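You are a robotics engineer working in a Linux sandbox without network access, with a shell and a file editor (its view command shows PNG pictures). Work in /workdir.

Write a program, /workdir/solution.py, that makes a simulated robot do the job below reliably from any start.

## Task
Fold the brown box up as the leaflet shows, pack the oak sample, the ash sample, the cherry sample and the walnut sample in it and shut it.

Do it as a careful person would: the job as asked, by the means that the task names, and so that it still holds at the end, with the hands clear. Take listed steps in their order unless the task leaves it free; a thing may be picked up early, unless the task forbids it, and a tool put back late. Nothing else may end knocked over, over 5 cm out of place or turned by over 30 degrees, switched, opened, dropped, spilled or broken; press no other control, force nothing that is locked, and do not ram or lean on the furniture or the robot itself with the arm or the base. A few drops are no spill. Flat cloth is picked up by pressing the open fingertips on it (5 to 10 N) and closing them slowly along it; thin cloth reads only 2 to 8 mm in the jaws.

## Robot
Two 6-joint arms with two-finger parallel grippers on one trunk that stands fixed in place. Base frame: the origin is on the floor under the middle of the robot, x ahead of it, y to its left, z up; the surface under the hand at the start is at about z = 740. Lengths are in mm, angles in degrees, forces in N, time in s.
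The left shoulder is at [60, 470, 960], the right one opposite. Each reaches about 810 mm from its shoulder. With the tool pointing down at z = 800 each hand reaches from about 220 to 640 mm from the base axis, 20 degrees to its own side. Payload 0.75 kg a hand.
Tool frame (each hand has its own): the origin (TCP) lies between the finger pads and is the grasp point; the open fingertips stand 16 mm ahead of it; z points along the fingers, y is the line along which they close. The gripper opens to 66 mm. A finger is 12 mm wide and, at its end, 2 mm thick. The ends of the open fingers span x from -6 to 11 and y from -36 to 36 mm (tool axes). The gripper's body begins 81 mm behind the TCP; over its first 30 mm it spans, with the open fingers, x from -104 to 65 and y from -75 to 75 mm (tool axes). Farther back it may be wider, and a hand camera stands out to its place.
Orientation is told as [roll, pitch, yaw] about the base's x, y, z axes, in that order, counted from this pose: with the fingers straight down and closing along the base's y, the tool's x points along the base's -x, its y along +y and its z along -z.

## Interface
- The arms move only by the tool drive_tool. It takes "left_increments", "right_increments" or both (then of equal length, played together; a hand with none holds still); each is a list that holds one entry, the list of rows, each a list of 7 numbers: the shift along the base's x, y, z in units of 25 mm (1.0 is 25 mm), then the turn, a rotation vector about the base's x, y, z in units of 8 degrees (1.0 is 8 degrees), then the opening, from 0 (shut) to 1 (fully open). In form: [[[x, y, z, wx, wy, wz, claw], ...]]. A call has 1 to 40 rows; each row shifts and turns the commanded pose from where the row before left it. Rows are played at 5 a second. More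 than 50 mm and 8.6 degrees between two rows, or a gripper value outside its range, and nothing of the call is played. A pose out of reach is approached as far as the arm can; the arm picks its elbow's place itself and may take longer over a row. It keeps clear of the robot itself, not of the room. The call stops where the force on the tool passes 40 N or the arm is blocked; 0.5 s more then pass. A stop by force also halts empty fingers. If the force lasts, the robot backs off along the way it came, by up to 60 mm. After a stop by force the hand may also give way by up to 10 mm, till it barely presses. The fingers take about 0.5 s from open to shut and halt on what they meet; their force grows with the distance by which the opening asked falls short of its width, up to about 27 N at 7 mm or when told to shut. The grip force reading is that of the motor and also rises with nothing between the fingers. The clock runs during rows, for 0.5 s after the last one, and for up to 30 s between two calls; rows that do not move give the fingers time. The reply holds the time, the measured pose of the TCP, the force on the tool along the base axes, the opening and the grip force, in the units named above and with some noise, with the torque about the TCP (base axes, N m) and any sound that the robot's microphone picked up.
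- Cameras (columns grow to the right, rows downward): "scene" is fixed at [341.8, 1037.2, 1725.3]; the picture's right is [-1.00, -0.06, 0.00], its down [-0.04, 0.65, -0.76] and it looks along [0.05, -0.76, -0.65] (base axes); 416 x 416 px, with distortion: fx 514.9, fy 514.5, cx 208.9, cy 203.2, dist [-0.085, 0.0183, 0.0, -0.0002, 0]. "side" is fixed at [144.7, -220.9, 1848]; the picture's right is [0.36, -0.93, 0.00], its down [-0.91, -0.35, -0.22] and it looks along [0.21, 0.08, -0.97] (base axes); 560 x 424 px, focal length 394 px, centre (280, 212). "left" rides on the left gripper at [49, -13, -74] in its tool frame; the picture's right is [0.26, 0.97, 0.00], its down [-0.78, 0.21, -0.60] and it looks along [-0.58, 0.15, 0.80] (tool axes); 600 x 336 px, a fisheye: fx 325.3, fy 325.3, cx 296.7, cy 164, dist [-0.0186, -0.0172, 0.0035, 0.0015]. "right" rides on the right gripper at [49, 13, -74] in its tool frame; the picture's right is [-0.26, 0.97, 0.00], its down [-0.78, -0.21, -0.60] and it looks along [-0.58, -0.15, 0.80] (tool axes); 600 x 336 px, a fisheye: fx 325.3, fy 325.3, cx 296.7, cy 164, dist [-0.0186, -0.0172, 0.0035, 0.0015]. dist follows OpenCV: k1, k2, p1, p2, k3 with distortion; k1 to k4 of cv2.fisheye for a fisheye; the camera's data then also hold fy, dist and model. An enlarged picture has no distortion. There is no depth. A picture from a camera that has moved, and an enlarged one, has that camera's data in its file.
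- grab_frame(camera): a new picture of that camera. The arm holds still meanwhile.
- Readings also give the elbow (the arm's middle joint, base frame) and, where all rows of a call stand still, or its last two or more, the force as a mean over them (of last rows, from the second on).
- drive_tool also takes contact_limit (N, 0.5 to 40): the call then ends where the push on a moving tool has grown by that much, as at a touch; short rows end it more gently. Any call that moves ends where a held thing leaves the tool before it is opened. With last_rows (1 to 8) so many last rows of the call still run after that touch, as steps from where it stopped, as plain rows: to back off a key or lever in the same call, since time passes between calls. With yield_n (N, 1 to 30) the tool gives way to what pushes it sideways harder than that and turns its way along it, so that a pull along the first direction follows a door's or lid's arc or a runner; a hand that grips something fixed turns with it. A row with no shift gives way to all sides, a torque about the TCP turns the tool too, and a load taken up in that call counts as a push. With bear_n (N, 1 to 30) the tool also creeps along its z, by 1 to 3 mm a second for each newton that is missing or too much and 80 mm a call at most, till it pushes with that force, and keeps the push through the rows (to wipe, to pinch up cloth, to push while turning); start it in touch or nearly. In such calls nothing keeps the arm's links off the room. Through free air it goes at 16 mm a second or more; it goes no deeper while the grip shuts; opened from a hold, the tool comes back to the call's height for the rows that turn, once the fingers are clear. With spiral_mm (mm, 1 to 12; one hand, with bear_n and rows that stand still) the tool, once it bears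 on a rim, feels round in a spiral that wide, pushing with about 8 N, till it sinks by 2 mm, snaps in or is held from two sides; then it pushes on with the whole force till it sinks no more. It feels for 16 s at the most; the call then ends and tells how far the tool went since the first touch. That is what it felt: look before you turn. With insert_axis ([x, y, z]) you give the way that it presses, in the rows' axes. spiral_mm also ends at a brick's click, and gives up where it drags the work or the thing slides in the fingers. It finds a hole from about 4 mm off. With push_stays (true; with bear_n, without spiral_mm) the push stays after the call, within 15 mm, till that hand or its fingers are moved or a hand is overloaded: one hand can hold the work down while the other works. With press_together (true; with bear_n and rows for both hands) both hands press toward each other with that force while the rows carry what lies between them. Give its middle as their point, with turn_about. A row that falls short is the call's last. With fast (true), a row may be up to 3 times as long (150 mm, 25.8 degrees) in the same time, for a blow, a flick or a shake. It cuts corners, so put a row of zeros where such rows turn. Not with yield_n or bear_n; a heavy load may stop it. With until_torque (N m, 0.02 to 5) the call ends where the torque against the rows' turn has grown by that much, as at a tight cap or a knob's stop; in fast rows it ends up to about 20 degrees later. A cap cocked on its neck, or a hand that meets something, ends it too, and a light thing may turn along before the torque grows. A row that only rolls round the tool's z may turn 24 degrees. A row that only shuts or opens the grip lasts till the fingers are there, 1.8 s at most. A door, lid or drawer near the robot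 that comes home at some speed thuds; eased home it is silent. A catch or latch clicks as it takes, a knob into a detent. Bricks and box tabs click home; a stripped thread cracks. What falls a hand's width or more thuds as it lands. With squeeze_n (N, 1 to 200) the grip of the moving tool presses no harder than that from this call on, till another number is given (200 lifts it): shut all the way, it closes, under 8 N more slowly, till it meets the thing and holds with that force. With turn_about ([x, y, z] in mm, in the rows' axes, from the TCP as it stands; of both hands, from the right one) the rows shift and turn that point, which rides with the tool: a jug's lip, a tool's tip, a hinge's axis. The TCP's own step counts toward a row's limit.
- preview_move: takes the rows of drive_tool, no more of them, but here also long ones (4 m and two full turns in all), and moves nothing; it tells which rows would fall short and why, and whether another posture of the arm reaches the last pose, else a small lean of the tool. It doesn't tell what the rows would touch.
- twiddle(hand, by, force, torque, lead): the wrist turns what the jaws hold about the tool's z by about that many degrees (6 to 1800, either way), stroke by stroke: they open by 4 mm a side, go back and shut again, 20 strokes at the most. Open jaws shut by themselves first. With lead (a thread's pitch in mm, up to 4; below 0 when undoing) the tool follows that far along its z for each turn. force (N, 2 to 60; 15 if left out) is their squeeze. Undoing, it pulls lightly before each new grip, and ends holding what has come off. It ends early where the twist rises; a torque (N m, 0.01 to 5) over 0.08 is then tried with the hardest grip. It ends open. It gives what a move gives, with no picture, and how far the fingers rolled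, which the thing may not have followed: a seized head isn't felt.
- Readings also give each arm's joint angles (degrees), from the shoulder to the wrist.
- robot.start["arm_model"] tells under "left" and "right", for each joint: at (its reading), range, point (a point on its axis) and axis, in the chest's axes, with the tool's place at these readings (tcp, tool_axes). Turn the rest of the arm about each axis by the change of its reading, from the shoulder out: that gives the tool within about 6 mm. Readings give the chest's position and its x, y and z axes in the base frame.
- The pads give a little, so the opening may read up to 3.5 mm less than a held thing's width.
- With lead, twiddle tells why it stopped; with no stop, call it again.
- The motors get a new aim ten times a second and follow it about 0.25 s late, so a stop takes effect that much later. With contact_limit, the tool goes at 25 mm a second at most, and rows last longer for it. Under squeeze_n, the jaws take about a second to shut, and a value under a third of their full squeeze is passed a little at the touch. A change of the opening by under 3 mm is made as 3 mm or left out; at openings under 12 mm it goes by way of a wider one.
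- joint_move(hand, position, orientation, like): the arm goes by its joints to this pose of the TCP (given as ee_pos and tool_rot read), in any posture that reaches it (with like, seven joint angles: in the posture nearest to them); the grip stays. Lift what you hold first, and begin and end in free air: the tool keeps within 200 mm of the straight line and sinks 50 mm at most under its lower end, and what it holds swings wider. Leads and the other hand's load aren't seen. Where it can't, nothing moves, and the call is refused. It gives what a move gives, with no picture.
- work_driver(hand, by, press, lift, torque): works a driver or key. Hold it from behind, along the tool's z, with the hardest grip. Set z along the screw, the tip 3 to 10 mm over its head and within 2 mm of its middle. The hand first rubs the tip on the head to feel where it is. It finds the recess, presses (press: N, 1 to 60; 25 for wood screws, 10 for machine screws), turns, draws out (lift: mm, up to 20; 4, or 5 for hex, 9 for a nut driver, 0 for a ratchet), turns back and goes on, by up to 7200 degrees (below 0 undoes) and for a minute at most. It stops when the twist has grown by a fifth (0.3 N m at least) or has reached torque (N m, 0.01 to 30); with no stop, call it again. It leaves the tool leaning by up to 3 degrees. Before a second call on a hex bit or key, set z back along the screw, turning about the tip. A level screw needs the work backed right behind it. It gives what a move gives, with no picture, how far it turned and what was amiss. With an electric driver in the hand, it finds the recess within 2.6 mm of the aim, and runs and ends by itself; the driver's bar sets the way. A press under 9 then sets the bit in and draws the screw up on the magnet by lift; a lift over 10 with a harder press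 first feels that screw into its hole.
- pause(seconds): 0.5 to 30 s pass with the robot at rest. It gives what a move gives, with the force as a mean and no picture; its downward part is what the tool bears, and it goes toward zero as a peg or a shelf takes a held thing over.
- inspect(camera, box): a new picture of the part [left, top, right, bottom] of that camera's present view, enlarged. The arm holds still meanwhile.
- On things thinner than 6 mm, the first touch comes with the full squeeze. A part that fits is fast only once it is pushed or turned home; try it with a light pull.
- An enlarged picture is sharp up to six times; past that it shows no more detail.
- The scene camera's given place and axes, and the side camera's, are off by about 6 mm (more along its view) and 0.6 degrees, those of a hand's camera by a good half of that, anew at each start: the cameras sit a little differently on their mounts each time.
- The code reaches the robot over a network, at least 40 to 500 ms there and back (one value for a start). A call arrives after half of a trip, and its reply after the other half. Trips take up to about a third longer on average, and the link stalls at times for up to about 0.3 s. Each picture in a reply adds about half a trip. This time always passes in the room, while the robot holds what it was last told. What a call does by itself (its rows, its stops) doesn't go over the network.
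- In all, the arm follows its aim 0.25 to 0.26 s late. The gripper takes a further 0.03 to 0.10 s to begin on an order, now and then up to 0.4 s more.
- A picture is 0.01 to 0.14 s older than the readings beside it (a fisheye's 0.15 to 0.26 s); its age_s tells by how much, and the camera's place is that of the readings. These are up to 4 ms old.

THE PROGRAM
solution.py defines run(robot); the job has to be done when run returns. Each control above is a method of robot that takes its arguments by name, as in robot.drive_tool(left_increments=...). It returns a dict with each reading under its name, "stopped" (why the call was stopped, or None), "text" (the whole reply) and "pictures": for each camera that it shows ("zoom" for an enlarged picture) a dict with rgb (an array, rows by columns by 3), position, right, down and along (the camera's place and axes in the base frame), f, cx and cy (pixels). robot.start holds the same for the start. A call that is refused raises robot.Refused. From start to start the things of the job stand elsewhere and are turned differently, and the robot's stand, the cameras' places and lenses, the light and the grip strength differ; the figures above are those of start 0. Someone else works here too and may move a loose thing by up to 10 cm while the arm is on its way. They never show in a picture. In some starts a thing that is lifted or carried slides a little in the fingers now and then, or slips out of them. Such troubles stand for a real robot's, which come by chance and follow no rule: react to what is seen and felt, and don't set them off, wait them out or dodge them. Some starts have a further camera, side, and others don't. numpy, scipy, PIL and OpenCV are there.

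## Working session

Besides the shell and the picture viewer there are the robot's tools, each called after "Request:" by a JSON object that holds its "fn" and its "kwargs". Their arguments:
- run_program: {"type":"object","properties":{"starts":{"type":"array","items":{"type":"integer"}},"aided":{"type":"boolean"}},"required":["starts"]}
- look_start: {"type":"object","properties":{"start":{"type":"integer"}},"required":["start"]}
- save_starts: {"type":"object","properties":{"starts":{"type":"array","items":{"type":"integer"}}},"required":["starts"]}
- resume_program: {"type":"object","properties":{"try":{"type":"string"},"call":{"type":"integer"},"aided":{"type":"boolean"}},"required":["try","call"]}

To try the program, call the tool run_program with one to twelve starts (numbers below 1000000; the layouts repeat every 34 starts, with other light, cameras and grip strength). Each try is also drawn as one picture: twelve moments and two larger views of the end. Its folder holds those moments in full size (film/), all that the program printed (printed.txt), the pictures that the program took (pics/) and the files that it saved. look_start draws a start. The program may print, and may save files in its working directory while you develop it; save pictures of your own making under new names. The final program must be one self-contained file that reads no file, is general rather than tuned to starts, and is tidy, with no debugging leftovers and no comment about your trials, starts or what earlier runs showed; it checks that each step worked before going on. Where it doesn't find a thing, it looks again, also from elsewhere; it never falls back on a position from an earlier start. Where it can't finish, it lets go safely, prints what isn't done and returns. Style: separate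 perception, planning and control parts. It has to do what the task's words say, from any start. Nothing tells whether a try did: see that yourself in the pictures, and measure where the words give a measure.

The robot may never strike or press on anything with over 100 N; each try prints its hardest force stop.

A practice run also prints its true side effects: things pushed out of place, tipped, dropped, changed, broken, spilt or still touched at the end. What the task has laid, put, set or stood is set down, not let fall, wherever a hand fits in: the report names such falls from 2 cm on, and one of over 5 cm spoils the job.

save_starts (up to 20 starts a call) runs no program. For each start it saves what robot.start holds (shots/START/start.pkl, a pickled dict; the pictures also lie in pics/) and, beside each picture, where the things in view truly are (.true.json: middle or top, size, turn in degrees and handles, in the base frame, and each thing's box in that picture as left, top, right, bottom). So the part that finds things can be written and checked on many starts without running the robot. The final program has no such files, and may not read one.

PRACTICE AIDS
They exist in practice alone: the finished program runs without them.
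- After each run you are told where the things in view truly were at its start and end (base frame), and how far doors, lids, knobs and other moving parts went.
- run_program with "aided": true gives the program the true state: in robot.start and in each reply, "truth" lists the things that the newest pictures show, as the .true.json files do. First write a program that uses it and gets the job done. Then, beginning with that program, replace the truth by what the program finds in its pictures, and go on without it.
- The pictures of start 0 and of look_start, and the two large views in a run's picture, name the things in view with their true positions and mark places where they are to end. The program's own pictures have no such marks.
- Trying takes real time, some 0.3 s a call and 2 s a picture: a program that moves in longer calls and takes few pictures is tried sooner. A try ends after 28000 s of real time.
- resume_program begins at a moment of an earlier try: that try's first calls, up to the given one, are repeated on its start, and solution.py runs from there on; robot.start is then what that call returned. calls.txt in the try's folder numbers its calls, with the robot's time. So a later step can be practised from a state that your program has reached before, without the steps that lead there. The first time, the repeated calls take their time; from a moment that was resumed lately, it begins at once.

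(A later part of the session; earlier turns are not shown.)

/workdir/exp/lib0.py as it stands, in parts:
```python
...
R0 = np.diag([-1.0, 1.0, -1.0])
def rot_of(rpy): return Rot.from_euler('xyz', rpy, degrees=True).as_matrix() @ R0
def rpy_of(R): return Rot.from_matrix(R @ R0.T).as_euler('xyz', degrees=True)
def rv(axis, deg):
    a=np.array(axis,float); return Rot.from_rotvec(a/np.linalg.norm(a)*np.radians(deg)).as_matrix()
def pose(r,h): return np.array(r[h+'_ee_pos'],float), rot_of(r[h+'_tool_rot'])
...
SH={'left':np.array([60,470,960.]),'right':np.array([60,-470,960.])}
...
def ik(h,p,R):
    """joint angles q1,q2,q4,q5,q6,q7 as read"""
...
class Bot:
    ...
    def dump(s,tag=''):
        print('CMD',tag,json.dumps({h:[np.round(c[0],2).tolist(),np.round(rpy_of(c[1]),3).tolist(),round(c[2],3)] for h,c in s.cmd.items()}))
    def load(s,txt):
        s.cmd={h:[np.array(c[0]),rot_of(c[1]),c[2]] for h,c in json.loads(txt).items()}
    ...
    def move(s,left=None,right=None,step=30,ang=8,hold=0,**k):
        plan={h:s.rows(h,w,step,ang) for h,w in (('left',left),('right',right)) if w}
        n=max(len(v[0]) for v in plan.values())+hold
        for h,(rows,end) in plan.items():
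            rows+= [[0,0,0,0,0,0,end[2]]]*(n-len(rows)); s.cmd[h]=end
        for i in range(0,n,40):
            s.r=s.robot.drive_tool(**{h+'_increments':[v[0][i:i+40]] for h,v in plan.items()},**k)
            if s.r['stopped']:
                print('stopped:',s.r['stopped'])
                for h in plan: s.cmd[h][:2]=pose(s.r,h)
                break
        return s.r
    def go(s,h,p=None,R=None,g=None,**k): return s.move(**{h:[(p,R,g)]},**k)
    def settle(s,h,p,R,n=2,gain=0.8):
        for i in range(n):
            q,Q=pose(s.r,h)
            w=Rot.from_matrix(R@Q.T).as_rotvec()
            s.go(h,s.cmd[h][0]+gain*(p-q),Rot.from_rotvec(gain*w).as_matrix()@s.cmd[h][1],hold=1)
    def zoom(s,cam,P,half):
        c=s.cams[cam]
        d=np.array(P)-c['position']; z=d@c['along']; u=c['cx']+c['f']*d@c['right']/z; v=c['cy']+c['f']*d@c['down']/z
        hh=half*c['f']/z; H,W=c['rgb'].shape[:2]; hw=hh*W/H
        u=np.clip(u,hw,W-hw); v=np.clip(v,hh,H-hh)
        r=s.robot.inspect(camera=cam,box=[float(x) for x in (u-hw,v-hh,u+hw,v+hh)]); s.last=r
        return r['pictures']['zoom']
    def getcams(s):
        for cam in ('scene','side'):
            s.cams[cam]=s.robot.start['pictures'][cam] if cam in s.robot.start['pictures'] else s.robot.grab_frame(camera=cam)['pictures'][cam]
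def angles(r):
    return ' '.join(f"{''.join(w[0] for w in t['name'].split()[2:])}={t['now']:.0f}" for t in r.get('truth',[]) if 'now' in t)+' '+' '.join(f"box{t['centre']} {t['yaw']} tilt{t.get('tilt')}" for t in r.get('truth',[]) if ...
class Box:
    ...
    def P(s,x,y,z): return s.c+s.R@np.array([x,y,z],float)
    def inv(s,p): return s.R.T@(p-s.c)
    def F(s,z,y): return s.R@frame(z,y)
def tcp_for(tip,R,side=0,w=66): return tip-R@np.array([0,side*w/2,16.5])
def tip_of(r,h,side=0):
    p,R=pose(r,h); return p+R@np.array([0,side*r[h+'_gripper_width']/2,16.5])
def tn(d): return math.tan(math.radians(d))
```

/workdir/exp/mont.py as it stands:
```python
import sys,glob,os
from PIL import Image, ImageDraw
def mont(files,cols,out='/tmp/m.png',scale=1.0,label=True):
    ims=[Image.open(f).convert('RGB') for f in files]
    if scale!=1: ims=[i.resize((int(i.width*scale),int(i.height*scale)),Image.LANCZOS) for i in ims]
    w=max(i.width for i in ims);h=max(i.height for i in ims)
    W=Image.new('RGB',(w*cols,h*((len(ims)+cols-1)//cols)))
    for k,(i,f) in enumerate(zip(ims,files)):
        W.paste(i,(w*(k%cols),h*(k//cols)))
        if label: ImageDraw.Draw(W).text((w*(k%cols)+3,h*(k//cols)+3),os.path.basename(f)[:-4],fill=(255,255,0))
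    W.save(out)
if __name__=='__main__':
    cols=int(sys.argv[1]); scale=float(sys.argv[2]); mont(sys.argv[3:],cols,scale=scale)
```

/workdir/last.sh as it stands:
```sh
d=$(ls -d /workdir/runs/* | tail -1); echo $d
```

```bash
cd /workdir; d=$(./last.sh); sed -e 's/rlw=0 rbe=0 l=0 bw=-0 iw=0 wt=-0 fw=-0 //' $d/printed.txt | cut -c1-220; python3 exp/mont.py 3 1 $d/pics/*zoom.png $(ls $d/pics/*right.png | tail -3)
```

```text
[-0.1  0.9 -0.4] [ 0.1 -0.9 -0.4] [ 54.5  38.8  97.6  28.2  23.5 -50.5] [ 33.1  59.4  54.8  29.8  71.5 -80.1]
above t 5.7 L [-1.2 71.8 20.5] [-0.3  1.5  2.7] R [154.8 -51.2  20.7] cmd [158.5 -46.5  24.3] [-4.1 -2.8  1.2] bw=-0 rfe=-0 rs=0 lbe=0 rbe=0 ls=0 fw=-0 l=0 wt=-0 iw=0 box[342.0, -49.0, 741.0] 9.0 tilt0
Ldown t 6.7 L [-1.3 71.9 15.3] [-1.4  1.8  3.1] R [154.7 -51.1  20.6] cmd [158.5 -46.5  24.3] [-3.8 -1.7  1.6] bw=-0 rfe=-0 rs=0 lbe=0 rbe=0 ls=0 fw=-0 l=0 wt=-0 iw=0 box[342.0, -49.0, 741.0] 9.0 tilt0
Ldown t 7.8 L [-1.3 71.8 10.6] [-1.9  1.1  1.4] R [154.7 -50.9  20.6] cmd [158.5 -46.5  24.3] [-3.  -1.8  2. ] bw=-0 rfe=-0 rs=0 lbe=0 rbe=0 ls=0 fw=-0 l=0 wt=-0 iw=0 box[342.0, -49.0, 741.0] 9.0 tilt0
Ldown t 8.8 L [-1.1 70.7  9.5] [-2.2  4.1  8.5] R [154.8 -50.8  20.6] cmd [158.5 -46.5  24.3] [-3.1 -1.4  1.3] bw=0 rfe=-0 rs=0 lbe=0 rbe=0 ls=0 fw=-0 l=-0 wt=-0 iw=-0 box[343.0, -50.0, 741.0] 9.0 tilt0
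Ldown t 9.8 L [-0.9 69.   9.2] [-3.1  7.7 14.5] R [154.8 -50.7  20.6] cmd [158.5 -46.5  24.3] [-3.5 -1.9  0.5] bw=0 rfe=-0 rs=0 lbe=0 rbe=0 ls=0 fw=0 l=-0 wt=-0 iw=-0 box[343.0, -52.0, 741.0] 9.0 tilt0
Ldown t 10.9 L [ 0.2 66.5  9. ] [-5.7  9.1 19.5] R [154.8 -50.7  20.5] cmd [158.5 -46.5  24.3] [-2.7 -1.6  0.9] bw=0 rfe=-0 rs=0 lbe=0 rbe=0 ls=0 fw=0 l=-0 wt=-0 iw=-0 box[345.0, -54.0, 741.0] 9.0 tilt0
Ldown t 11.9 L [ 1.3 63.8  9.2] [-5.3 11.3 23.8] R [154.8 -50.6  20.5] cmd [158.5 -46.5  24.3] [-3.5 -0.8  1.1] bw=0 rs=0 rfe=-0 lbe=0 rbe=0 ls=0 fw=0 l=-0 wt=-0 iw=-0 box[346.0, -57.0, 741.0] 9.0 tilt0
Ldown t 13.0 L [ 2.4 60.9  9.4] [-6.4 11.6 26.5] R [154.7 -50.6  20.4] cmd [158.5 -46.5  24.3] [-2.7 -1.4  0.9] bw=0 rs=0 rfe=-0 lbe=0 rbe=0 ls=0 fw=0 l=-0 wt=-0 iw=-0 box[347.0, -59.0, 741.0] 9.0 tilt0
Ldown t 14.0 L [ 3.  59.2  9.5] [-7.5 14.2 31.2] R [154.8 -50.5  20.5] cmd [158.5 -46.5  24.3] [-3.1 -1.   2. ] bw=0 rs=0 rfe=-0 lbe=0 rbe=0 ls=0 fw=0 l=-0 wt=-0 iw=-0 box[348.0, -61.0, 741.0] 9.0 tilt0
Ldown t 15.1 L [ 3.7 56.8  9.6] [-8.6 15.4 34.5] R [154.8 -50.4  20.4] cmd [158.5 -46.5  24.3] [-2.2 -0.8  0.4] bw=0 rs=0 rfe=-0 lbe=0 rbe=0 ls=0 fw=0 l=-0 wt=-0 iw=-0 box[349.0, -63.0, 741.0] 9.0 tilt0
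stopped: stopped in row 2 (left hand): the force on the tool passed its limit at 40 N (the readings are from after the stop); the commanded pose is now the measured one
Ldown t 16.1 L [ 4.8 54.6 10.2] [-0.1 -0.7  4.2] R [155.6 -50.1  20.2] cmd [158.5 -46.5  24.3] [ 3.3  1.2 -0.4] bw=0 rs=0 rfe=-0 lbe=0 rbe=0 ls=0 fw=0 l=-0 wt=-0 llw=-0 box[350.0, -66.0, 741.0] 9.0 tilt0
Rdown t 17.1 L [ 4.8 54.6 10.4] [ 0.6 -1.5  2.9] R [156.  -50.3  19.1] cmd [158.5 -46.5  20.3] [ 2.4  1.4 -0.6] bw=0 rs=0 rfe=-0 lbe=0 rbe=0 ls=0 fw=0 l=-0 wt=-0 llw=-0 box[351.0, -66.0, 741.0] 9.0 tilt0
Rdown t 18.2 L [ 4.8 54.5 10.4] [ 1.3 -1.1  2.8] R [157.1 -49.9  18.9] cmd [158.5 -46.5  16.3] [-0.1  0.1  1.3] bw=0 rs=0 rfe=-0 lbe=0 rbe=0 ls=0 fw=0 l=-0 wt=-0 llw=-0 box[351.0, -66.0, 741.0] 9.0 tilt0
Rdown t 19.2 L [ 4.8 54.5 10.5] [ 0.1 -1.6  1.4] R [157.3 -50.   15.4] cmd [158.5 -46.5  12.3] [-0.2 -0.5  2.2] bw=0 rs=0 rfe=-0 lbe=0 rbe=0 ls=0 fw=0 l=-0 wt=-0 llw=-0 box[351.0, -66.0, 741.0] 9.0 tilt0
Rdown t 20.2 L [ 4.8 54.5 10.5] [ 0.9 -1.5  2.4] R [156.3 -50.4  10.2] cmd [158.5 -46.5   8.3] [-3.1 -1.3  2. ] bw=0 rs=0 rfe=-0 lbe=0 rbe=0 ls=0 fw=0 l=-0 wt=-0 iw=-0 box[351.0, -66.0, 741.0] 9.0 tilt0
Rdown t 21.3 L [ 4.8 54.5 10.5] [ 0.  -0.3  1.3] R [155.4 -51.    5. ] cmd [158.5 -46.5   4.3] [-5.1 -2.6  2.3] bw=0 rs=0 rfe=-0 lbe=0 rbe=0 ls=0 fw=0 l=-0 wt=-0 iw=-0 box[351.0, -66.0, 741.0] 9.0 tilt0
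Rdown t 22.3 L [ 4.8 54.5 10.5] [ 0.7 -0.7  1.7] R [156.3 -50.7   2.6] cmd [158.5 -46.5   0.3] [-2.6 -1.2  2.3] bw=0 rs=0 rfe=-0 lbe=0 rbe=0 ls=0 fw=0 l=-0 wt=-0 iw=-0 box[351.0, -66.0, 741.0] 9.0 tilt0
Rdown t 23.4 L [ 4.8 54.5 10.6] [ 0.5 -0.6  0.6] R [156.  -50.9   1.5] cmd [158.5 -46.5  -3.7] [-7.7 -4.6  5.9] bw=0 rs=0 rfe=-0 lbe=0 rbe=0 ls=0 fw=0 l=-0 wt=-0 iw=-0 box[351.0, -66.0, 741.0] 9.0 tilt0
Rdown t 24.4 L [ 4.8 54.6 10.5] [ 0.8 -1.2  0.5] R [156.1 -50.9   1.5] cmd [158.5 -46.5  -7.7] [-11.2  -6.5   9.7] bw=0 rs=0 rfe=-0 lbe=0 rbe=0 ls=0 fw=0 l=-0 wt=-0 iw=-0 box[351.0, -66.0, 741.0] 9.0 tilt0
CMD  {"left": [[336.8, 13.5, 764.7], [0.6, -28.7, -80.9], 0.6], "right": [[479.11, -84.72, 753.06], [11.927, -25.051, 99.963], 1]}
Rin t 25.9 L [ 4.6 54.9 10.5] [ 1.1 -0.5  0.7] R [156.1 -50.8   1.4] cmd [155.5 -46.5  -7.7] [ 3.9 -0.8 10.2] bw=0 rs=0 rfe=-0 lbe=0 rbe=0 ls=0 fw=0 l=-0 wt=-0 iw=-0 box[350.0, -66.0, 741.0] 9.0 tilt0
Rin t 26.9 L [ 4.6 54.9 10.5] [0.2 0.2 0. ] R [156.1 -51.1   1.5] cmd [152.5 -46.5  -7.7] [5.5 0.2 8. ] bw=0 rs=0 rfe=-0 lbe=0 rbe=0 ls=0 fw=0 l=-0 wt=-0 iw=-0 box[350.0, -66.0, 741.0] 9.0 tilt0
Rin t 28.0 L [ 4.5 54.9 10.5] [ 1.3 -0.7  0.3] R [156.  -51.2   1.7] cmd [149.5 -46.5  -7.7] [7.3 2.2 7.4] bw=0 rs=0 rfe=-0 lbe=0 rbe=0 ls=0 fw=0 l=-0 wt=-0 iw=-0 box[350.0, -66.0, 741.0] 9.0 tilt0
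Rin t 29.0 L [ 4.5 54.9 10.6] [-0.2 -1.1  0.4] R [156.  -51.3   1.7] cmd [146.5 -46.5  -7.7] [11.7  4.1  4.8] bw=0 rs=0 rfe=-0 lbe=0 rbe=0 ls=0 fw=0 l=-0 wt=-0 iw=-0 box[350.0, -66.0, 741.0] 9.0 tilt0
Rin t 30.0 L [ 4.5 54.9 10.6] [0.5 1.2 0.7] R [153.5 -52.4   1.8] cmd [143.5 -46.5  -7.7] [11.6  3.6  5.3] bw=0 rs=0 rfe=-0 lbe=0 rbe=0 ls=0 fw=0 l=-0 wt=-0 iw=-0 box[350.0, -66.0, 741.0] 9.0 tilt0
Rin t 31.1 L [ 4.5 55.  10.6] [-0.1 -1.4  0.2] R [151.3 -53.4   1.6] cmd [140.5 -46.5  -7.7] [11.7  3.9  5.9] bw=0 rs=0 rfe=-0 lbe=0 rbe=0 ls=0 fw=0 l=-0 wt=-0 iw=-0 box[350.0, -66.0, 741.0] 9.0 tilt0
Rin t 32.1 L [ 4.5 55.  10.6] [ 0.7 -0.5  0.1] R [148.9 -54.3   1.8] cmd [137.5 -46.5  -7.7] [11.4  3.5  4.6] bw=0 rs=0 rfe=-0 lbe=0 rbe=0 ls=0 fw=0 l=-0 wt=-0 iw=-0 box[350.0, -66.0, 741.0] 9.0 tilt0
Rin t 33.2 L [ 4.5 55.  10.6] [-0.6 -0.1  0.2] R [146.7 -55.1   1.7] cmd [134.5 -46.5  -7.7] [11.6  3.9  4.4] bw=0 rs=0 rfe=-0 lbe=0 rbe=0 fw=0 ls=0 wt=-0 l=-0 iw=-0 box[350.0, -66.0, 741.0] 9.0 tilt0
Rin t 34.2 L [ 4.5 55.  10.6] [ 0.7 -0.9  1.2] R [144.3 -55.6   1.7] cmd [131.5 -46.5  -7.7] [12.4  2.4  4.2] bw=0 rs=0 rfe=-0 lbe=0 rbe=0 fw=0 ls=0 wt=-0 l=-0 iw=-0 box[350.0, -66.0, 741.0] 9.0 tilt0
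CMD  {"left": [[336.8, 13.5, 764.7], [0.6, -28.7, -80.9], 0.6], "right": [[452.44, -88.94, 753.06], [11.927, -25.051, 99.963], 1]}
Rup t 35.8 L [ 4.4 55.1 10.6] [ 0.  -0.3  0.1] R [138.7 -55.1   1.7] cmd [130.5 -46.5  -3.7] [8.3 1.2 3.5] bw=0 rs=0 rfe=-0 lbe=0 rbe=0 fw=0 ls=0 wt=-0 l=-0 iw=-0 box[348.0, -66.0, 741.0] 8.0 tilt0
Rup t 36.9 L [ 4.  55.1 10.7] [-1.  -0.3  0.5] R [131.3 -52.    1.4] cmd [129.5 -46.5   0.3] [7.1 2.9 3.1] bw=-0 rs=0 rfe=-0 lbe=0 rbe=0 fw=0 ls=0 l=0 wt=-0 iw=-0 box[342.0, -68.0, 741.0] 6.0 tilt0
Rup t 37.9 L [ 3.9 55.1 10.7] [-0.3 -0.8 -0.5] R [128.9 -53.    1.6] cmd [128.5 -46.5   4.3] [6.9 2.2 0.9] bw=0 rs=0 rfe=-0 lbe=0 rbe=0 fw=0 ls=0 l=-0 wt=-0 iw=-0 box[341.0, -69.0, 741.0] 5.0 tilt0
Rup t 38.9 L [ 3.9 55.1 10.7] [-0.9 -0.3  0.7] R [126.6 -53.8   1.4] cmd [127.5 -46.5   8.3] [ 5.6  2.7 -1.6] bw=0 rs=0 rfe=-0 lbe=0 rbe=0 fw=0 ls=0 l=-0 wt=-0 iw=-0 box[339.0, -69.0, 741.0] 4.0 tilt0
Rup t 40.0 L [ 3.8 55.1 10.7] [-1.  -0.6  0.8] R [125.1 -54.5   2.4] cmd [126.5 -46.5  12.3] [ 8.2  1.7 -3.9] bw=-0 rs=0 rfe=-0 lbe=0 rbe=0 fw=0 ls=0 l=-0 wt=-0 iw=-0 box[338.0, -70.0, 741.0] 3.0 tilt0
Rup t 41.0 L [ 3.8 55.1 10.6] [-0.5 -0.7  1.3] R [121.  -52.9   5.7] cmd [125.5 -46.5  16.3] [ 7.2  2.7 -4.2] bw=0 rs=0 rfe=-0 lbe=0 rbe=0 fw=0 ls=0 l=-0 wt=-0 iw=-0 box[338.0, -70.0, 741.0] 3.0 tilt0
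Rup t 42.0 L [ 3.7 55.1 10.7] [0.2 0.  0.6] R [121.  -52.8  10.2] cmd [124.5 -46.5  20.3] [ 7.3  3.6 -3.7] bw=0 rs=0 rfe=-0 lbe=0 rbe=0 fw=0 ls=0 l=-0 wt=-0 iw=-0 box[338.0, -70.0, 741.0] 3.0 tilt0
Rup t 43.1 L [ 3.7 55.1 10.7] [-0.1 -0.2 -0.5] R [119.7 -52.7  13.5] cmd [123.5 -46.5  24.3] [ 6.   2.7 -2.4] bw=0 rs=0 rfe=-0 lbe=0 rbe=0 fw=0 ls=0 l=-0 wt=-0 iw=-0 box[338.0, -70.0, 741.0] 3.0 tilt0
Rup t 44.1 L [ 3.7 55.1 10.7] [-0.2 -0.1  0.6] R [118.8 -53.1  18.2] cmd [122.5 -46.5  28.3] [ 7.1  3.2 -3. ] bw=0 rs=0 rfe=-0 lbe=0 rbe=0 ls=0 fw=0 l=-0 wt=-0 iw=-0 box[338.0, -70.0, 741.0] 3.0 tilt0
Rup t 45.1 L [ 3.7 55.1 10.7] [-0.2 -0.2  1.2] R [117.8 -53.3  21.7] cmd [121.5 -46.5  32.3] [ 6.1  2.7 -2.2] bw=0 rs=0 rfe=-0 lbe=0 rbe=0 fw=0 ls=0 l=-0 wt=-0 iw=-0 box[338.0, -70.0, 741.0] 3.0 tilt0
CMD  {"left": [[336.8, 13.5, 764.7], [0.6, -28.7, -80.9], 0.6], "right": [[442.57, -90.51, 793.06], [11.927, -25.051, 99.963], 1]}
```

View /tmp/m.png

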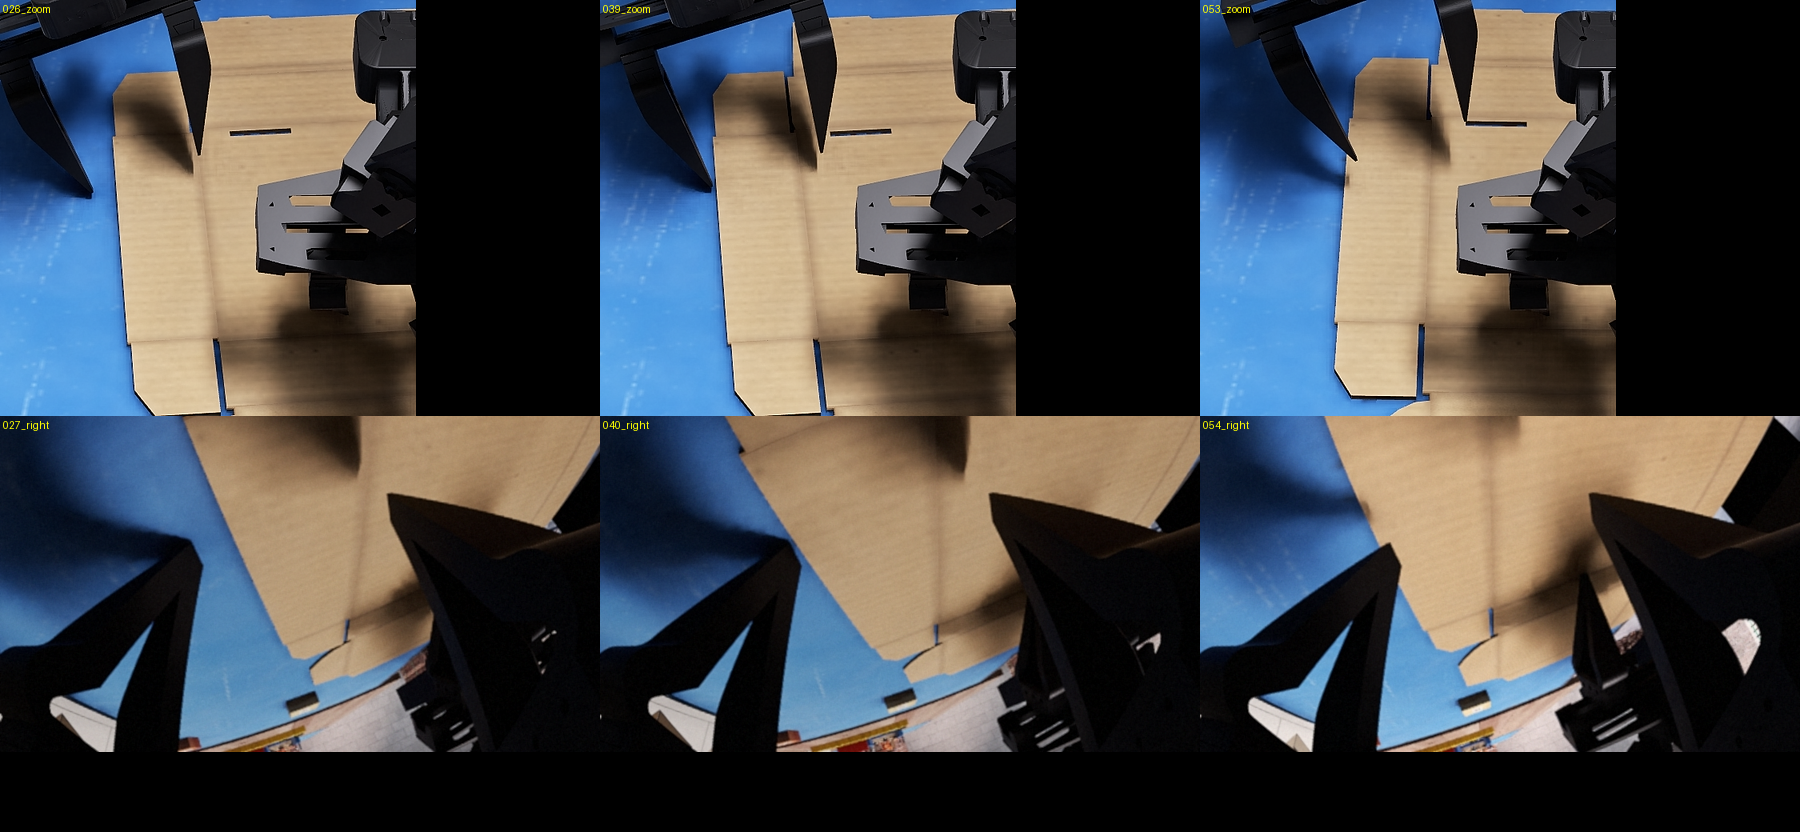

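```bash
cd /workdir; python3 - <<'E'
s=open('exp/lib0.py').read()
s=s.replace("""            if s.r['stopped']:
                print('stopped:',s.r['stopped'])""","""            if i+40>=n and not s.r['stopped']:
                with open('log.pkl','ab') as f: pickle.dump(({h:list(c) for h,c in s.cmd.items()},{a:v for a,v in s.r.items() if a not in('pictures','text')}),f)
            if s.r['stopped']:
                print('stopped:',s.r['stopped'])""")
s=s.replace("def rot_of(rpy)","""import builtins
def print(*a):
    with open('out.txt','a') as f: builtins.print(*a,file=f)
def rot_of(rpy)""",1)
s=s.replace("""if 'now' in t)+' '""","""if 'now' in t and abs(t['now'])>1)+' '""").replace("""box{t['centre']} {t['yaw']} tilt{t.get('tilt')}""","""box{[int(x) for x in t['centre']]} {t['yaw']:.0f}/{t.get('tilt')}""")
open('exp/lib0.py','w').write(s)
E
cat > exp/e3.py <<'E'
def run(robot):
    b=Bot(robot); b.getcams(); B=Box(robot.start)
    RL=B.F([0,-tn(20),-1],[1,0,0]); RR=B.F([-tn(15),tn(25),-1],[-1,0,0])
    b.move(left=[(tcp_for(B.P(0,70,25),RL),RL,0.6)],right=[(tcp_for(B.P(150,-50,25),RR,-1),RR,1)],hold=1)
    b.settle('left',tcp_for(B.P(0,70,20),RL),RL,1); b.settle('right',tcp_for(B.P(150,-50,20),RR,-1),RR,1)
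    def st(tag): print(tag,'Lz%.0f'%b.r['left_contact_force'][2],'R',B.inv(tip_of(b.r,'right',-1)),'c',B.inv(b.cmd['right'][0]+b.cmd['right'][1]@[0,-33,16.5]),B.R.T@b.r['right_contact_force'],angles(b.r))
    b.go('left',b.cmd['left'][0]-[0,0,10],hold=1)
    b.go('left',b.cmd['left'][0]+[0,8,-14],hold=1); st('Ldown')
    b.go('right',b.cmd['right'][0]-[0,0,25],step=8,hold=1); st('Rdown')
    for i in range(8):
        b.go('right',b.cmd['right'][0]+B.R@[-3,0,0],hold=1); st('Rin')
    b.zoom('scene',B.P(100,-20,20),120)
    b.dump()
    for i in range(12):
        b.go('right',b.cmd['right'][0]+B.R@[-1,0,4],hold=1); st('Rup')
    b.zoom('scene',B.P(100,-20,20),120)
    robot.grab_frame(camera='right')
    b.dump()
E
cat exp/lib0.py exp/e3.py > solution.py
```

```text
(no output)
```

Request:
{"fn": "run_program", "kwargs": {"starts": [0], "aided": true}}

```text
start 0: the program ran to its end; ended at 31 s after 29 calls; force stops 0; side effects: sample box is still touched; picture: runs/007_start0/film.png
truly, at the start (base frame, mm): brown box middle [342.0, -49.0, 741.0], turned 9.0 degrees; oak sample middle [439.0, 334.0, 750.0], turned 92.0 degrees; brown box inside top [342.0, -47.0, 743.0], turned 9.0 degrees; ash sample middle [270.0, -350.0, 750.0], turned 50.0 degrees; cherry sample middle [660.0, 392.0, 750.0], turned 11.0 degrees; walnut sample middle [548.0, -415.0, 750.0], turned -151.0 degrees; brown box right lid wing middle [407.0, 195.0, 741.0], turned to 0.0 degrees (shut 90.0, open 0.0); brown box right back ear middle [435.0, 83.0, 741.0], turned to 0.0 degrees (shut 90.0, open 0.0); brown box lid middle [308.0, 177.0, 741.0], turned to 0.0 degrees (shut 90.0, open 0.0); brown box back wall middle [325.0, 66.0, 741.0], turned to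 -0.0 degrees (shut 90.0, open 0.0); brown box inner wall middle [369.0, -220.0, 741.0], turned to 0.0 degrees (shut 90.0, open 0.0); brown box wall top middle [365.0, -192.0, 741.0], turned to -0.0 degrees (shut 90.0, open 0.0); brown box front wall middle [360.0, -164.0, 741.0], turned to -0.0 degrees (shut 90.0, open 0.0); brown box right front ear middle [471.0, -148.0, 741.0], turned to -0.0 degrees (shut 90.0, open 0.0); brown box lid flap middle [291.0, 282.0, 741.0], turned to 0.0 degrees (shut 90.0, open 0.0); brown box right side middle [453.0, -32.0, 741.0], turned to 0.0 degrees (shut 90.0, open 0.0)
truly, at the end (base frame, mm): brown box middle [338.0, -52.0, 741.0], turned 6.0 degrees; oak sample middle [439.0, 334.0, 750.0], turned 92.0 degrees; brown box inside top [338.0, -51.0, 743.0], turned 6.0 degrees; ash sample middle [270.0, -350.0, 750.0], turned 50.0 degrees; cherry sample middle [660.0, 392.0, 750.0], turned 11.0 degrees; walnut sample middle [548.0, -415.0, 750.0], turned -151.0 degrees; brown box back wall middle [325.0, 64.0, 741.0], turned to 0.1 degrees (shut 90.0, open 0.0); brown box right front ear middle [461.0, -157.0, 742.0], turned to -0.0 degrees (shut 90.0, open 0.0); brown box right side middle [449.0, -40.0, 742.0], turned to 0.0 degrees (shut 90.0, open 0.0); brown box left back ear middle [215.0, 52.0, 742.0], turned to 0.1 degrees (shut 90.0, open 0.0); brown box right back ear middle [436.0, 75.0, 742.0], turned to 0.0 degrees (shut 90.0, open 0.0); brown box front wall middle [350.0, -168.0, 742.0], turned to 0.0 degrees (shut 90.0, open 0.0); brown box left side middle [227.0, -64.0, 742.0], turned to 0.1 degrees (shut 90.0, open 0.0); brown box wall top middle [353.0, -197.0, 742.0], turned to -0.0 degrees (shut 90.0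, open 0.0); brown box lid middle [314.0, 175.0, 742.0], turned to -0.0 degrees (shut 90.0, open 0.0); brown box inner wall middle [356.0, -224.0, 742.0], turned to -0.0 degrees (shut 90.0, open 0.0)
truly, parts that move: brown box right lid wing turns from 90 (shut) to 0 (open) degrees: 0 at the start, 0 to 0 on the way, 0 at the end; brown box right back ear turns from 90 (shut) to 0 (open) degrees: 0 at the start, 0 to 0 on the way, 0 at the end; brown box lid turns from 90 (shut) to 0 (open) degrees: 0 at the start, -0.1 to 0 on the way, -0 at the end; brown box back wall turns from 90 (shut) to 0 (open) degrees: -0 at the start, -0 to 0.1 on the way, 0.1 at the end; brown box inner wall turns from 90 (shut) to 0 (open) degrees: 0 at the start, 0 to 0 on the way, -0 at the end; brown box wall top turns from 90 (shut) to 0 (open) degrees: -0 at the start, -0 to -0 on the way, -0 at the end; brown box front wall turns from 90 (shut) to 0 (open) degrees: -0 at the start, -0 to -0 on the way, 0 at the end; brown box right front ear turns from 90 (shut) to 0 (open) degrees: -0 at the start, -0 to -0 on the way, -0 at the end
```

```bash
cd /workdir; d=$(./last.sh); cat $d/out.txt; python3 exp/mont.py 3 0.8 $d/pics/*zoom.png $(ls $d/pics/*right.png | tail -1)
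```

```text
Ldown Lz15 R [151.2 -51.   21.1] c [153.3 -47.4  24. ] [-3.  -2.1  1.5]  box[342, -49, 741] 9/0
Rdown Lz13 R [151.8 -51.2   1.3] c [153.3 -47.4  -1. ] [-2.9 -3.1  4. ]  box[342, -49, 741] 9/0
Rin Lz13 R [152.1 -51.2   1.3] c [150.3 -47.4  -1. ] [5.9 0.5 6.9]  box[342, -49, 741] 9/0
Rin Lz13 R [152.  -51.4   1.4] c [147.3 -47.4  -1. ] [9.2 2.8 4.4]  box[342, -49, 741] 9/0
Rin Lz14 R [150.3 -52.1   1.5] c [144.3 -47.4  -1. ] [9.3 4.1 3.1]  box[342, -49, 741] 9/0
Rin Lz14 R [148.4 -53.    1.6] c [141.3 -47.4  -1. ] [10.6  3.   3.5]  box[342, -49, 741] 9/0
Rin Lz13 R [145.8 -53.9   1.5] c [138.3 -47.4  -1. ] [11.4  2.7  3.9]  box[342, -49, 741] 9/0
Rin Lz13 R [143.6 -54.6   1.6] c [135.3 -47.4  -1. ] [11.5  3.   3.5]  box[342, -49, 741] 9/0
Rin Lz12 R [141.3 -55.3   1.6] c [132.3 -47.4  -1. ] [11.1  2.5  2.7]  box[342, -49, 741] 9/0
Rin Lz13 R [138.5 -55.9   1.5] c [129.3 -47.4  -1. ] [10.4  2.8  3.5]  box[342, -49, 741] 9/0
CMD  {"left": [[329.5, 29.56, 748.99], [1.118, -19.908, -81.558], 0.6], "right": [[450.28, -90.2, 759.66], [11.69, -24.961, 100.119], 1]}
Rup Lz12 R [134.5 -55.6   1.4] c [128.3 -47.4   3. ] [8.3 2.3 2.9]  box[342, -50, 741] 8/0
Rup Lz10 R [131.8 -56.4   1.3] c [127.3 -47.4   7. ] [9.6 2.9 0.6]  box[340, -51, 741] 7/0
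Rup Lz12 R [129.7 -57.6   1.5] c [126.3 -47.4  11. ] [ 9.7  3.  -1.2]  box[339, -52, 741] 7/0
Rup Lz10 R [128.6 -58.    3.2] c [125.3 -47.4  15. ] [ 9.2  2.7 -3.6]  box[338, -52, 741] 6/0
Rup Lz11 R [119.3 -51.9   5.1] c [124.3 -47.4  19. ] [ 7.2  3.  -2.9]  box[338, -52, 741] 6/0
Rup Lz11 R [118.9 -52.    9.5] c [123.3 -47.4  23. ] [ 7.1  2.7 -3.4]  box[338, -52, 741] 6/0
Rup Lz11 R [118.2 -52.3  13.2] c [122.3 -47.4  27. ] [ 6.8  2.9 -3.7]  box[338, -52, 741] 6/0
Rup Lz11 R [116.9 -52.2  17.8] c [121.3 -47.4  31. ] [ 7.6  3.4 -3. ]  box[338, -52, 741] 6/0
Rup Lz11 R [116.4 -52.3  21.4] c [120.3 -47.4  35. ] [ 8.2  2.5 -3.3]  box[338, -52, 741] 6/0
Rup Lz11 R [115.4 -52.6  25.1] c [119.3 -47.4  39. ] [ 7.3  3.  -2.6]  box[338, -52, 741] 6/0
Rup Lz10 R [114.8 -52.7  29.7] c [118.3 -47.4  43. ] [ 6.7  3.  -3.3]  box[338, -52, 741] 6/0
Rup Lz11 R [113.7 -52.5  33.7] c [117.3 -47.4  47. ] [ 9.2  3.2 -3.1]  box[338, -52, 741] 6/0
CMD  {"left": [[329.5, 29.56, 748.99], [1.118, -19.908, -81.558], 0.6], "right": [[438.42, -92.08, 807.66], [11.69, -24.961, 100.119], 1]}
```

```bash
cd /workdir; cat >> exp/lib0.py <<'E'
def fk(h,q):
    sg=1 if h=='right' else -1
    A=rv([0,0,1],sg*q[0]); y=A[:,1]; P0=SH[h]
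    E=P0+A@rv([0,1,0],q[1])@[60,0,300]; F=A@rv([0,1,0],q[1]+q[2]-90); W=E+F[:,0]*L2
    G=F@rv([1,0,0],sg*q[3]); Hh=G@rv([0,1,0],q[4]); T=Hh@rv([1,0,0],sg*q[5])
    R=T@np.array([[0,0,1],[0,1,0],[-1,0,0.]]); p=W+R[:,2]*L3
    axes=[np.array([0,0,sg*1.]),y,y,sg*F[:,0],G[:,1],sg*Hh[:,0]]; pts=[P0,P0,E,W,W,W]
    return p,R,np.array(axes),np.array(pts)
def jac(h,q,pt=None):
    p,R,ax,pts=fk(h,q); pt=p if pt is None else pt
    return np.vstack([np.cross(ax,pt-pts).T,ax.T])
def loadlog(f):
    out=[]
    with open(f,'rb') as fh:
        while True:
            try: out.append(pickle.load(fh))
            except EOFError: return out
E
cat > /tmp/t.py <<'E'
exec(open('exp/lib0.py').read())
print=builtins.print
np.set_printoptions(precision=2)
for h in SH:
    D=[];T=[]
    for f in ['runs/007_start0/log.pkl']:
        for cmd,r in loadlog(f):
            qc=ik(h,cmd[h][0],cmd[h][1]); q=ik(h,*pose(r,h))
            J=jac(h,q); J[:3]/=1000
            tau=-J.T@np.r_[r[h+'_contact_force'],r[h+'_moment']]
            D.append(qc-q);T.append(tau)
    D=np.array(D);T=np.array(T)
    for i in (1,2,3,4,5,6,10,14,18,22): print(h[0],D[i],T[i])
    for j in range(6):
        k=np.polyfit(np.radians(D[:,j]),T[:,j],1); print(j,k,np.corrcoef(D[:,j],T[:,j])[0,1].round(2))
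E
python3 /tmp/t.py
```

```text
l [ 1.    0.75 -1.15 -2.94 -0.75  3.17] [ 0.02 -0.4  -1.86  0.13 -1.06  0.02]
l [ 1.    0.72 -1.08 -2.93 -0.78  3.15] [ 0.21 -0.23 -1.47  0.19 -0.81  0.05]
l [ 1.01  0.82 -1.04 -2.89 -0.91  2.76] [-0.65 -0.04 -1.45 -0.03 -0.92 -0.01]
l [ 0.59  1.73 -0.27 -3.45 -1.04  3.04] [ 0.24  6.78  2.85 -0.32 -0.08 -0.03]
l [ 0.59  1.73 -0.27 -3.39 -1.01  2.89] [ 0.01  6.17  2.69 -0.38 -0.02 -0.06]
l [ 0.6   1.72 -0.25 -3.39 -1.02  2.9 ] [-0.33  6.25  2.95 -0.45  0.11 -0.06]
l [ 0.59  1.76 -0.36 -3.52 -0.85  2.92] [-0.24  6.29  3.06 -0.45  0.16 -0.08]
l [ 0.54  1.77 -0.4  -3.49 -0.68  2.85] [-0.66  5.68  2.85 -0.49  0.2  -0.07]
l [ 0.44  1.82 -0.47 -3.65 -0.57  2.99] [-0.21  5.45  2.72 -0.46  0.25 -0.12]
l [ 0.44  1.82 -0.47 -3.65 -0.57  2.99] [-0.22  5.69  3.03 -0.46  0.39 -0.1 ]
0 [31.26 -0.67] 0.3
1 [326.36  -4.35] 0.95
2 [349.97   5.18] 0.95
3 [26.54  1.21] 0.8
4 [46.13  0.64] 0.36
5 [ 0.1  -0.07] 0.01
r [ 0.44 -0.79  0.65 -0.67 -1.84 -0.6 ] [-0.77 -1.21 -2.4   0.31 -1.75 -0.06]
r [ 0.74 -1.02  1.22 -1.   -2.18 -0.02] [-0.32 -0.1  -0.73 -0.07 -0.73 -0.08]
r [ 0.73 -1.01  1.18 -1.01 -2.15 -0.  ] [ 0.39  0.31 -0.27  0.   -0.44 -0.08]
r [ 0.71 -1.07  1.28 -0.99 -2.22  0.04] [ 0.11  0.12 -0.7   0.   -0.78 -0.09]
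r [ 0.68 -0.4   1.07 -0.63 -2.32  0.04] [ 0.58  1.37 -0.17  0.14 -0.85 -0.07]
r [ 0.92 -0.89  1.94 -0.94 -2.52  0.1 ] [ 1.59  5.06  3.63 -0.42  1.09  0.08]
r [ 1.37 -0.87  1.91 -1.06 -1.79  0.01] [ 2.2   4.53  4.72 -0.4   2.3   0.12]
r [ 1.47 -0.97  1.32 -1.02 -1.42  0.31] [ 1.54  3.49  3.73 -0.43  1.87  0.07]
r [ 0.62 -2.13  1.19 -0.67 -1.99  0.34] [ 0.9   0.05  1.86 -0.09  1.67  0.04]
r [ 0.73 -2.09  1.1  -0.82 -1.9   0.36] [ 1.41 -0.12  1.98  0.09  1.88  0.07]
0 [98.91 -0.63] 0.81
1 [110.38   4.18] 0.55
2 [220.31  -3.17] 0.83
3 [63.33  0.8 ] 0.75
4 [106.03   4.79] 0.36
5 [5.07 0.03] 0.4
```

```bash
cd /workdir; cat > exp/e3.py <<'E'
def run(robot):
    b=Bot(robot); b.getcams(); B=Box(robot.start)
    RL=B.F([tn(15),-tn(20),-1],[1,0,0]); RR=B.F([-tn(15),tn(25),-1],[-1,0,0])
    b.move(left=[(tcp_for(B.P(0,-20,25),RL),RL,0.)],right=[(tcp_for(B.P(146,-20,25),RR,-1),RR,1)],hold=1)
    b.settle('left',tcp_for(B.P(0,-20,20),RL),RL,1); b.settle('right',tcp_for(B.P(146,-15,20),RR,-1),RR,1)
    def st(tag): print(tag,'L',B.R.T@b.r['left_contact_force'],'R',B.inv(tip_of(b.r,'right',-1)),'c',B.inv(b.cmd['right'][0]+b.cmd['right'][1]@[0,-33,16.5]),B.R.T@b.r['right_contact_force'],angles(b.r))
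    b.go('left',b.cmd['left'][0]-[0,0,12],hold=1)
    b.go('left',b.cmd['left'][0]+[-6,10,-20],step=8,hold=1); st('Ldown')
    b.go('right',b.cmd['right'][0]-[0,0,25],step=8,hold=1); st('Rdown')
    for i in range(4):
        b.go('right',b.cmd['right'][0]+B.R@[-7,0,0.7],hold=1); st('Rin')
    b.zoom('scene',B.P(120,-20,10),60)
    b.dump()
    for i in range(10):
        b.go('right',b.cmd['right'][0]+B.R@[-0.5,0,4],hold=1); st('Rup')
    b.zoom('scene',B.P(100,-20,20),120)
    b.dump()
E
cat exp/lib0.py exp/e3.py > solution.py
```

```text
(no output)
```

Request:
{"fn": "run_program", "kwargs": {"starts": [0], "aided": true}}

```text
start 0: the program ran to its end; ended at 25 s after 22 calls; force stops 0; side effects: sample box is still touched; picture: runs/008_start0/film.png
truly, at the start (base frame, mm): brown box middle [342.0, -49.0, 741.0], turned 9.0 degrees; oak sample middle [439.0, 334.0, 750.0], turned 92.0 degrees; brown box inside top [342.0, -47.0, 743.0], turned 9.0 degrees; ash sample middle [270.0, -350.0, 750.0], turned 50.0 degrees; cherry sample middle [660.0, 392.0, 750.0], turned 11.0 degrees; walnut sample middle [548.0, -415.0, 750.0], turned -151.0 degrees; brown box right lid wing middle [407.0, 195.0, 741.0], turned to 0.0 degrees (shut 90.0, open 0.0); brown box right back ear middle [435.0, 83.0, 741.0], turned to 0.0 degrees (shut 90.0, open 0.0); brown box lid middle [308.0, 177.0, 741.0], turned to 0.0 degrees (shut 90.0, open 0.0); brown box back wall middle [325.0, 66.0, 741.0], turned to -0.0 degrees (shut 90.0, open 0.0); brown box inner wall middle [369.0, -220.0, 741.0], turned to 0.0 degrees (shut 90.0, open 0.0); brown box wall top middle [365.0, -192.0, 741.0], turned to -0.0 degrees (shut 90.0, open 0.0);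 brown box front wall middle [360.0, -164.0, 741.0], turned to -0.0 degrees (shut 90.0, open 0.0); brown box right front ear middle [471.0, -148.0, 741.0], turned to -0.0 degrees (shut 90.0, open 0.0); brown box lid flap middle [291.0, 282.0, 741.0], turned to 0.0 degrees (shut 90.0, open 0.0); brown box right side middle [453.0, -32.0, 741.0], turned to 0.0 degrees (shut 90.0, open 0.0)
truly, at the end (base frame, mm): brown box middle [337.0, -52.0, 741.0], turned 8.0 degrees; oak sample middle [439.0, 334.0, 750.0], turned 92.0 degrees; brown box inside top [337.0, -50.0, 743.0], turned 8.0 degrees; ash sample middle [270.0, -350.0, 750.0], turned 50.0 degrees; cherry sample middle [660.0, 392.0, 750.0], turned 11.0 degrees; walnut sample middle [548.0, -415.0, 750.0], turned -151.0 degrees; brown box right side middle [448.0, -37.0, 741.0], turned to 0.0 degrees (shut 90.0, open 0.0); brown box front wall middle [353.0, -167.0, 741.0], turned to 0.0 degrees (shut 90.0, open 0.0); brown box right front ear middle [463.0, -153.0, 742.0], turned to 0.0 degrees (shut 90.0, open 0.0); brown box left side middle [226.0, -67.0, 742.0], turned to 0.0 degrees (shut 90.0, open 0.0); brown box back wall middle [321.0, 64.0, 741.0], turned to 0.0 degrees (shut 90.0, open 0.0); brown box wall top middle [356.0, -196.0, 742.0], turned to -0.0 degrees (shut 90.0, open 0.0); brown box left front ear middle [242.0, -183.0, 742.0], turned to 0.0 degrees (shut 90.0, open 0.0); brown box right back ear middle [432.0, 78.0, 742.0], turned to 0.2 degrees (shut 90.0, open 0.0); brown box inner wall middle [360.0, -223.0, 742.0], turned to -0.0 degrees (shut 90.0, open 0.0); brown box left back ear middle [211.0, 49.0, 742.0], turned to 0.1 degrees (shut 90.0, open 0.0)
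truly, parts that move: brown box right lid wing turns from 90 (shut) to 0 (open) degrees: 0 at the start, 0 to 0 on the way, 0 at the end; brown box right back ear turns from 90 (shut) to 0 (open) degrees: 0 at the start, 0 to 0.2 on the way, 0.2 at the end; brown box lid turns from 90 (shut) to 0 (open) degrees: 0 at the start, 0 to 0 on the way, 0 at the end; brown box back wall turns from 90 (shut) to 0 (open) degrees: -0 at the start, -0 to -0 on the way, 0 at the end; brown box inner wall turns from 90 (shut) to 0 (open) degrees: 0 at the start, 0 to 0 on the way, -0 at the end; brown box wall top turns from 90 (shut) to 0 (open) degrees: -0 at the start, -0 to -0 on the way, -0 at the end; brown box front wall turns from 90 (shut) to 0 (open) degrees: -0 at the start, -0 to -0 on the way, 0 at the end; brown box right front ear turns from 90 (shut) to 0 (open) degrees: -0 at the start, -0 to -0 on the way, 0 at the end
```

```bash
cd /workdir; d=$(./last.sh); cat $d/out.txt; python3 exp/mont.py 3 1 $d/pics/*zoom.png
```

```text
Ldown L [ 1.2  0.5 14.1] R [144.7 -16.2  19.6] c [149.1 -12.6  24.1] [-5.5 -3.5  1.4]  box[342, -49, 741] 9/0
Rdown L [ 1.2 -1.3 13.3] R [146.1 -16.2   1.4] c [149.1 -12.6  -0.9] [-7.6 -5.4  6.6]  box[342, -49, 741] 9/0
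Rin L [ 2. -1. 13.] R [146.2 -16.5   1.6] c [142.1 -12.6  -0.2] [9.1 3.  4.1]  box[342, -49, 741] 9/0
Rin L [ 1.4 -1.5 12.8] R [141.3 -18.9   1.7] c [135.1 -12.6   0.5] [11.1  4.2  3. ]  box[342, -49, 741] 9/0
Rin L [ 0.2 -0.8 12.9] R [136.1 -21.3   1.7] c [128.1 -12.6   1.2] [10.5  3.4  2.4]  box[342, -49, 741] 9/0
Rin L [-0.4  0.6 11.5] R [132.5 -24.3   1.6] c [121.1 -12.6   1.9] [12.6  2.9  2.6]  box[339, -51, 741] 8/0
CMD  {"left": [[334.29, -59.24, 743.98], [15.364, -20.313, -81.329], 0.0], "right": [[436.86, -57.15, 762.7], [11.844, -25.127, 100.047], 1]}
Rup L [-1.3  1.1 11.6] R [130.3 -25.5   1.9] c [120.6 -12.6   5.9] [13.2  3.3  0.4]  box[338, -51, 741] 8/0
Rup L [-1.8  0.4 12.7] R [129.9 -25.8   1.9] c [120.1 -12.6   9.9] [12.4  3.8 -2.7]  box[337, -52, 741] 8/0
Rup L [ 0.1  1.  11.8] R [124.5 -24.7   4.6] c [119.6 -12.6  13.9] [ 8.6  2.7 -0.6]  box[337, -52, 741] 8/0
Rup L [-0.8  0.5 12.3] R [116.6 -20.3   4.6] c [119.1 -12.6  17.9] [ 8.3  3.4 -2.5]  box[337, -52, 741] 8/0
Rup L [-0.4  0.4 11.8] R [113.7 -18.1   7.3] c [118.6 -12.6  21.9] [ 8.5  4.3 -3.1]  box[337, -52, 741] 8/0
Rup L [-0.8  0.4 11.2] R [114.1 -17.6  11.4] c [118.1 -12.6  25.9] [ 8.4  4.  -3.1]  box[337, -52, 741] 8/0
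Rup L [ 0.4  0.7 12. ] R [113.2 -17.1  15.3] c [117.6 -12.6  29.9] [ 7.2  4.6 -3.2]  box[337, -52, 741] 8/0
Rup L [-0.9  0.8 11.5] R [112.8 -16.9  18.5] c [117.1 -12.6  33.9] [ 7.3  3.8 -2.6]  box[337, -52, 741] 8/0
Rup L [-0.3  0.8 12.4] R [112.3 -16.8  22.6] c [116.6 -12.6  37.9] [ 7.4  3.4 -2.5]  box[337, -52, 741] 8/0
Rup L [-0.5 -0.5 11.3] R [112.2 -16.8  27.3] c [116.1 -12.6  41.9] [ 6.8  3.9 -3.2]  box[337, -52, 741] 8/0
CMD  {"left": [[334.29, -59.24, 743.98], [15.364, -20.313, -81.329], 0.0], "right": [[431.92, -57.93, 802.7], [11.844, -25.127, 100.047], 1]}
```

View /tmp/m.png

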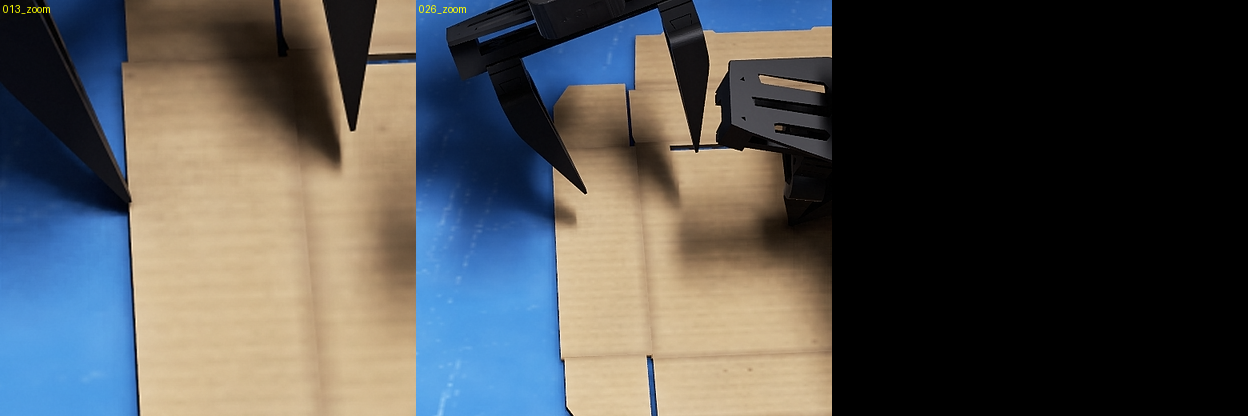

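```bash
cd /workdir; cat > exp/e4.py <<'E'
def run(robot):
    b=Bot(robot); b.getcams(); B=Box(robot.start)
    RL=B.F([tn(15),-tn(20),-1],[1,0,0]); RR=B.F([0,tn(55),-1],[0,1,0])
    print(ik('right',tcp_for(B.P(0,-205,25),RR,-1),RR))
    b.move(left=[(tcp_for(B.P(0,-20,25),RL),RL,0.)],right=[(tcp_for(B.P(0,-207,60),RR,-1),RR,1)],hold=1)
    b.go('right',b.cmd['right'][0]-[0,0,35],hold=1)
    b.settle('left',tcp_for(B.P(0,-20,20),RL),RL,1); b.settle('right',tcp_for(B.P(0,-210,20),RR,-1),RR,1)
    def st(tag): print(tag,'L',B.inv(tip_of(b.r,'left'))[:2],B.R.T@b.r['left_contact_force'],'R',B.inv(tip_of(b.r,'right',-1)),'c',B.inv(b.cmd['right'][0]+b.cmd['right'][1]@[0,-33,16.5]),B.R.T@b.r['right_contact_force'],angles(b.r))
    b.go('left',b.cmd['left'][0]-[0,0,12],hold=1)
    b.go('left',b.cmd['left'][0]+[-8,12,-26],step=8,hold=1); st('Ldown')
    b.go('right',b.cmd['right'][0]-[0,0,20],step=8,hold=1); st('Rdown')
    b.go('right',b.cmd['right'][0]-[0,0,6],step=8,hold=1); st('Rdown')
    for i in range(8):
        b.go('right',b.cmd['right'][0]+B.R@[0,6,0],hold=1); st('Rin')
    b.zoom('side',B.P(0,-190,10),100)
    b.dump()
    for i in range(10):
        b.go('right',b.cmd['right'][0]+B.R@[0,1,4],hold=1); st('Rup')
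    b.zoom('scene',B.P(0,-180,20),120)
    b.dump()
E
cat exp/lib0.py exp/e4.py > solution.py
```

```text
(no output)
```

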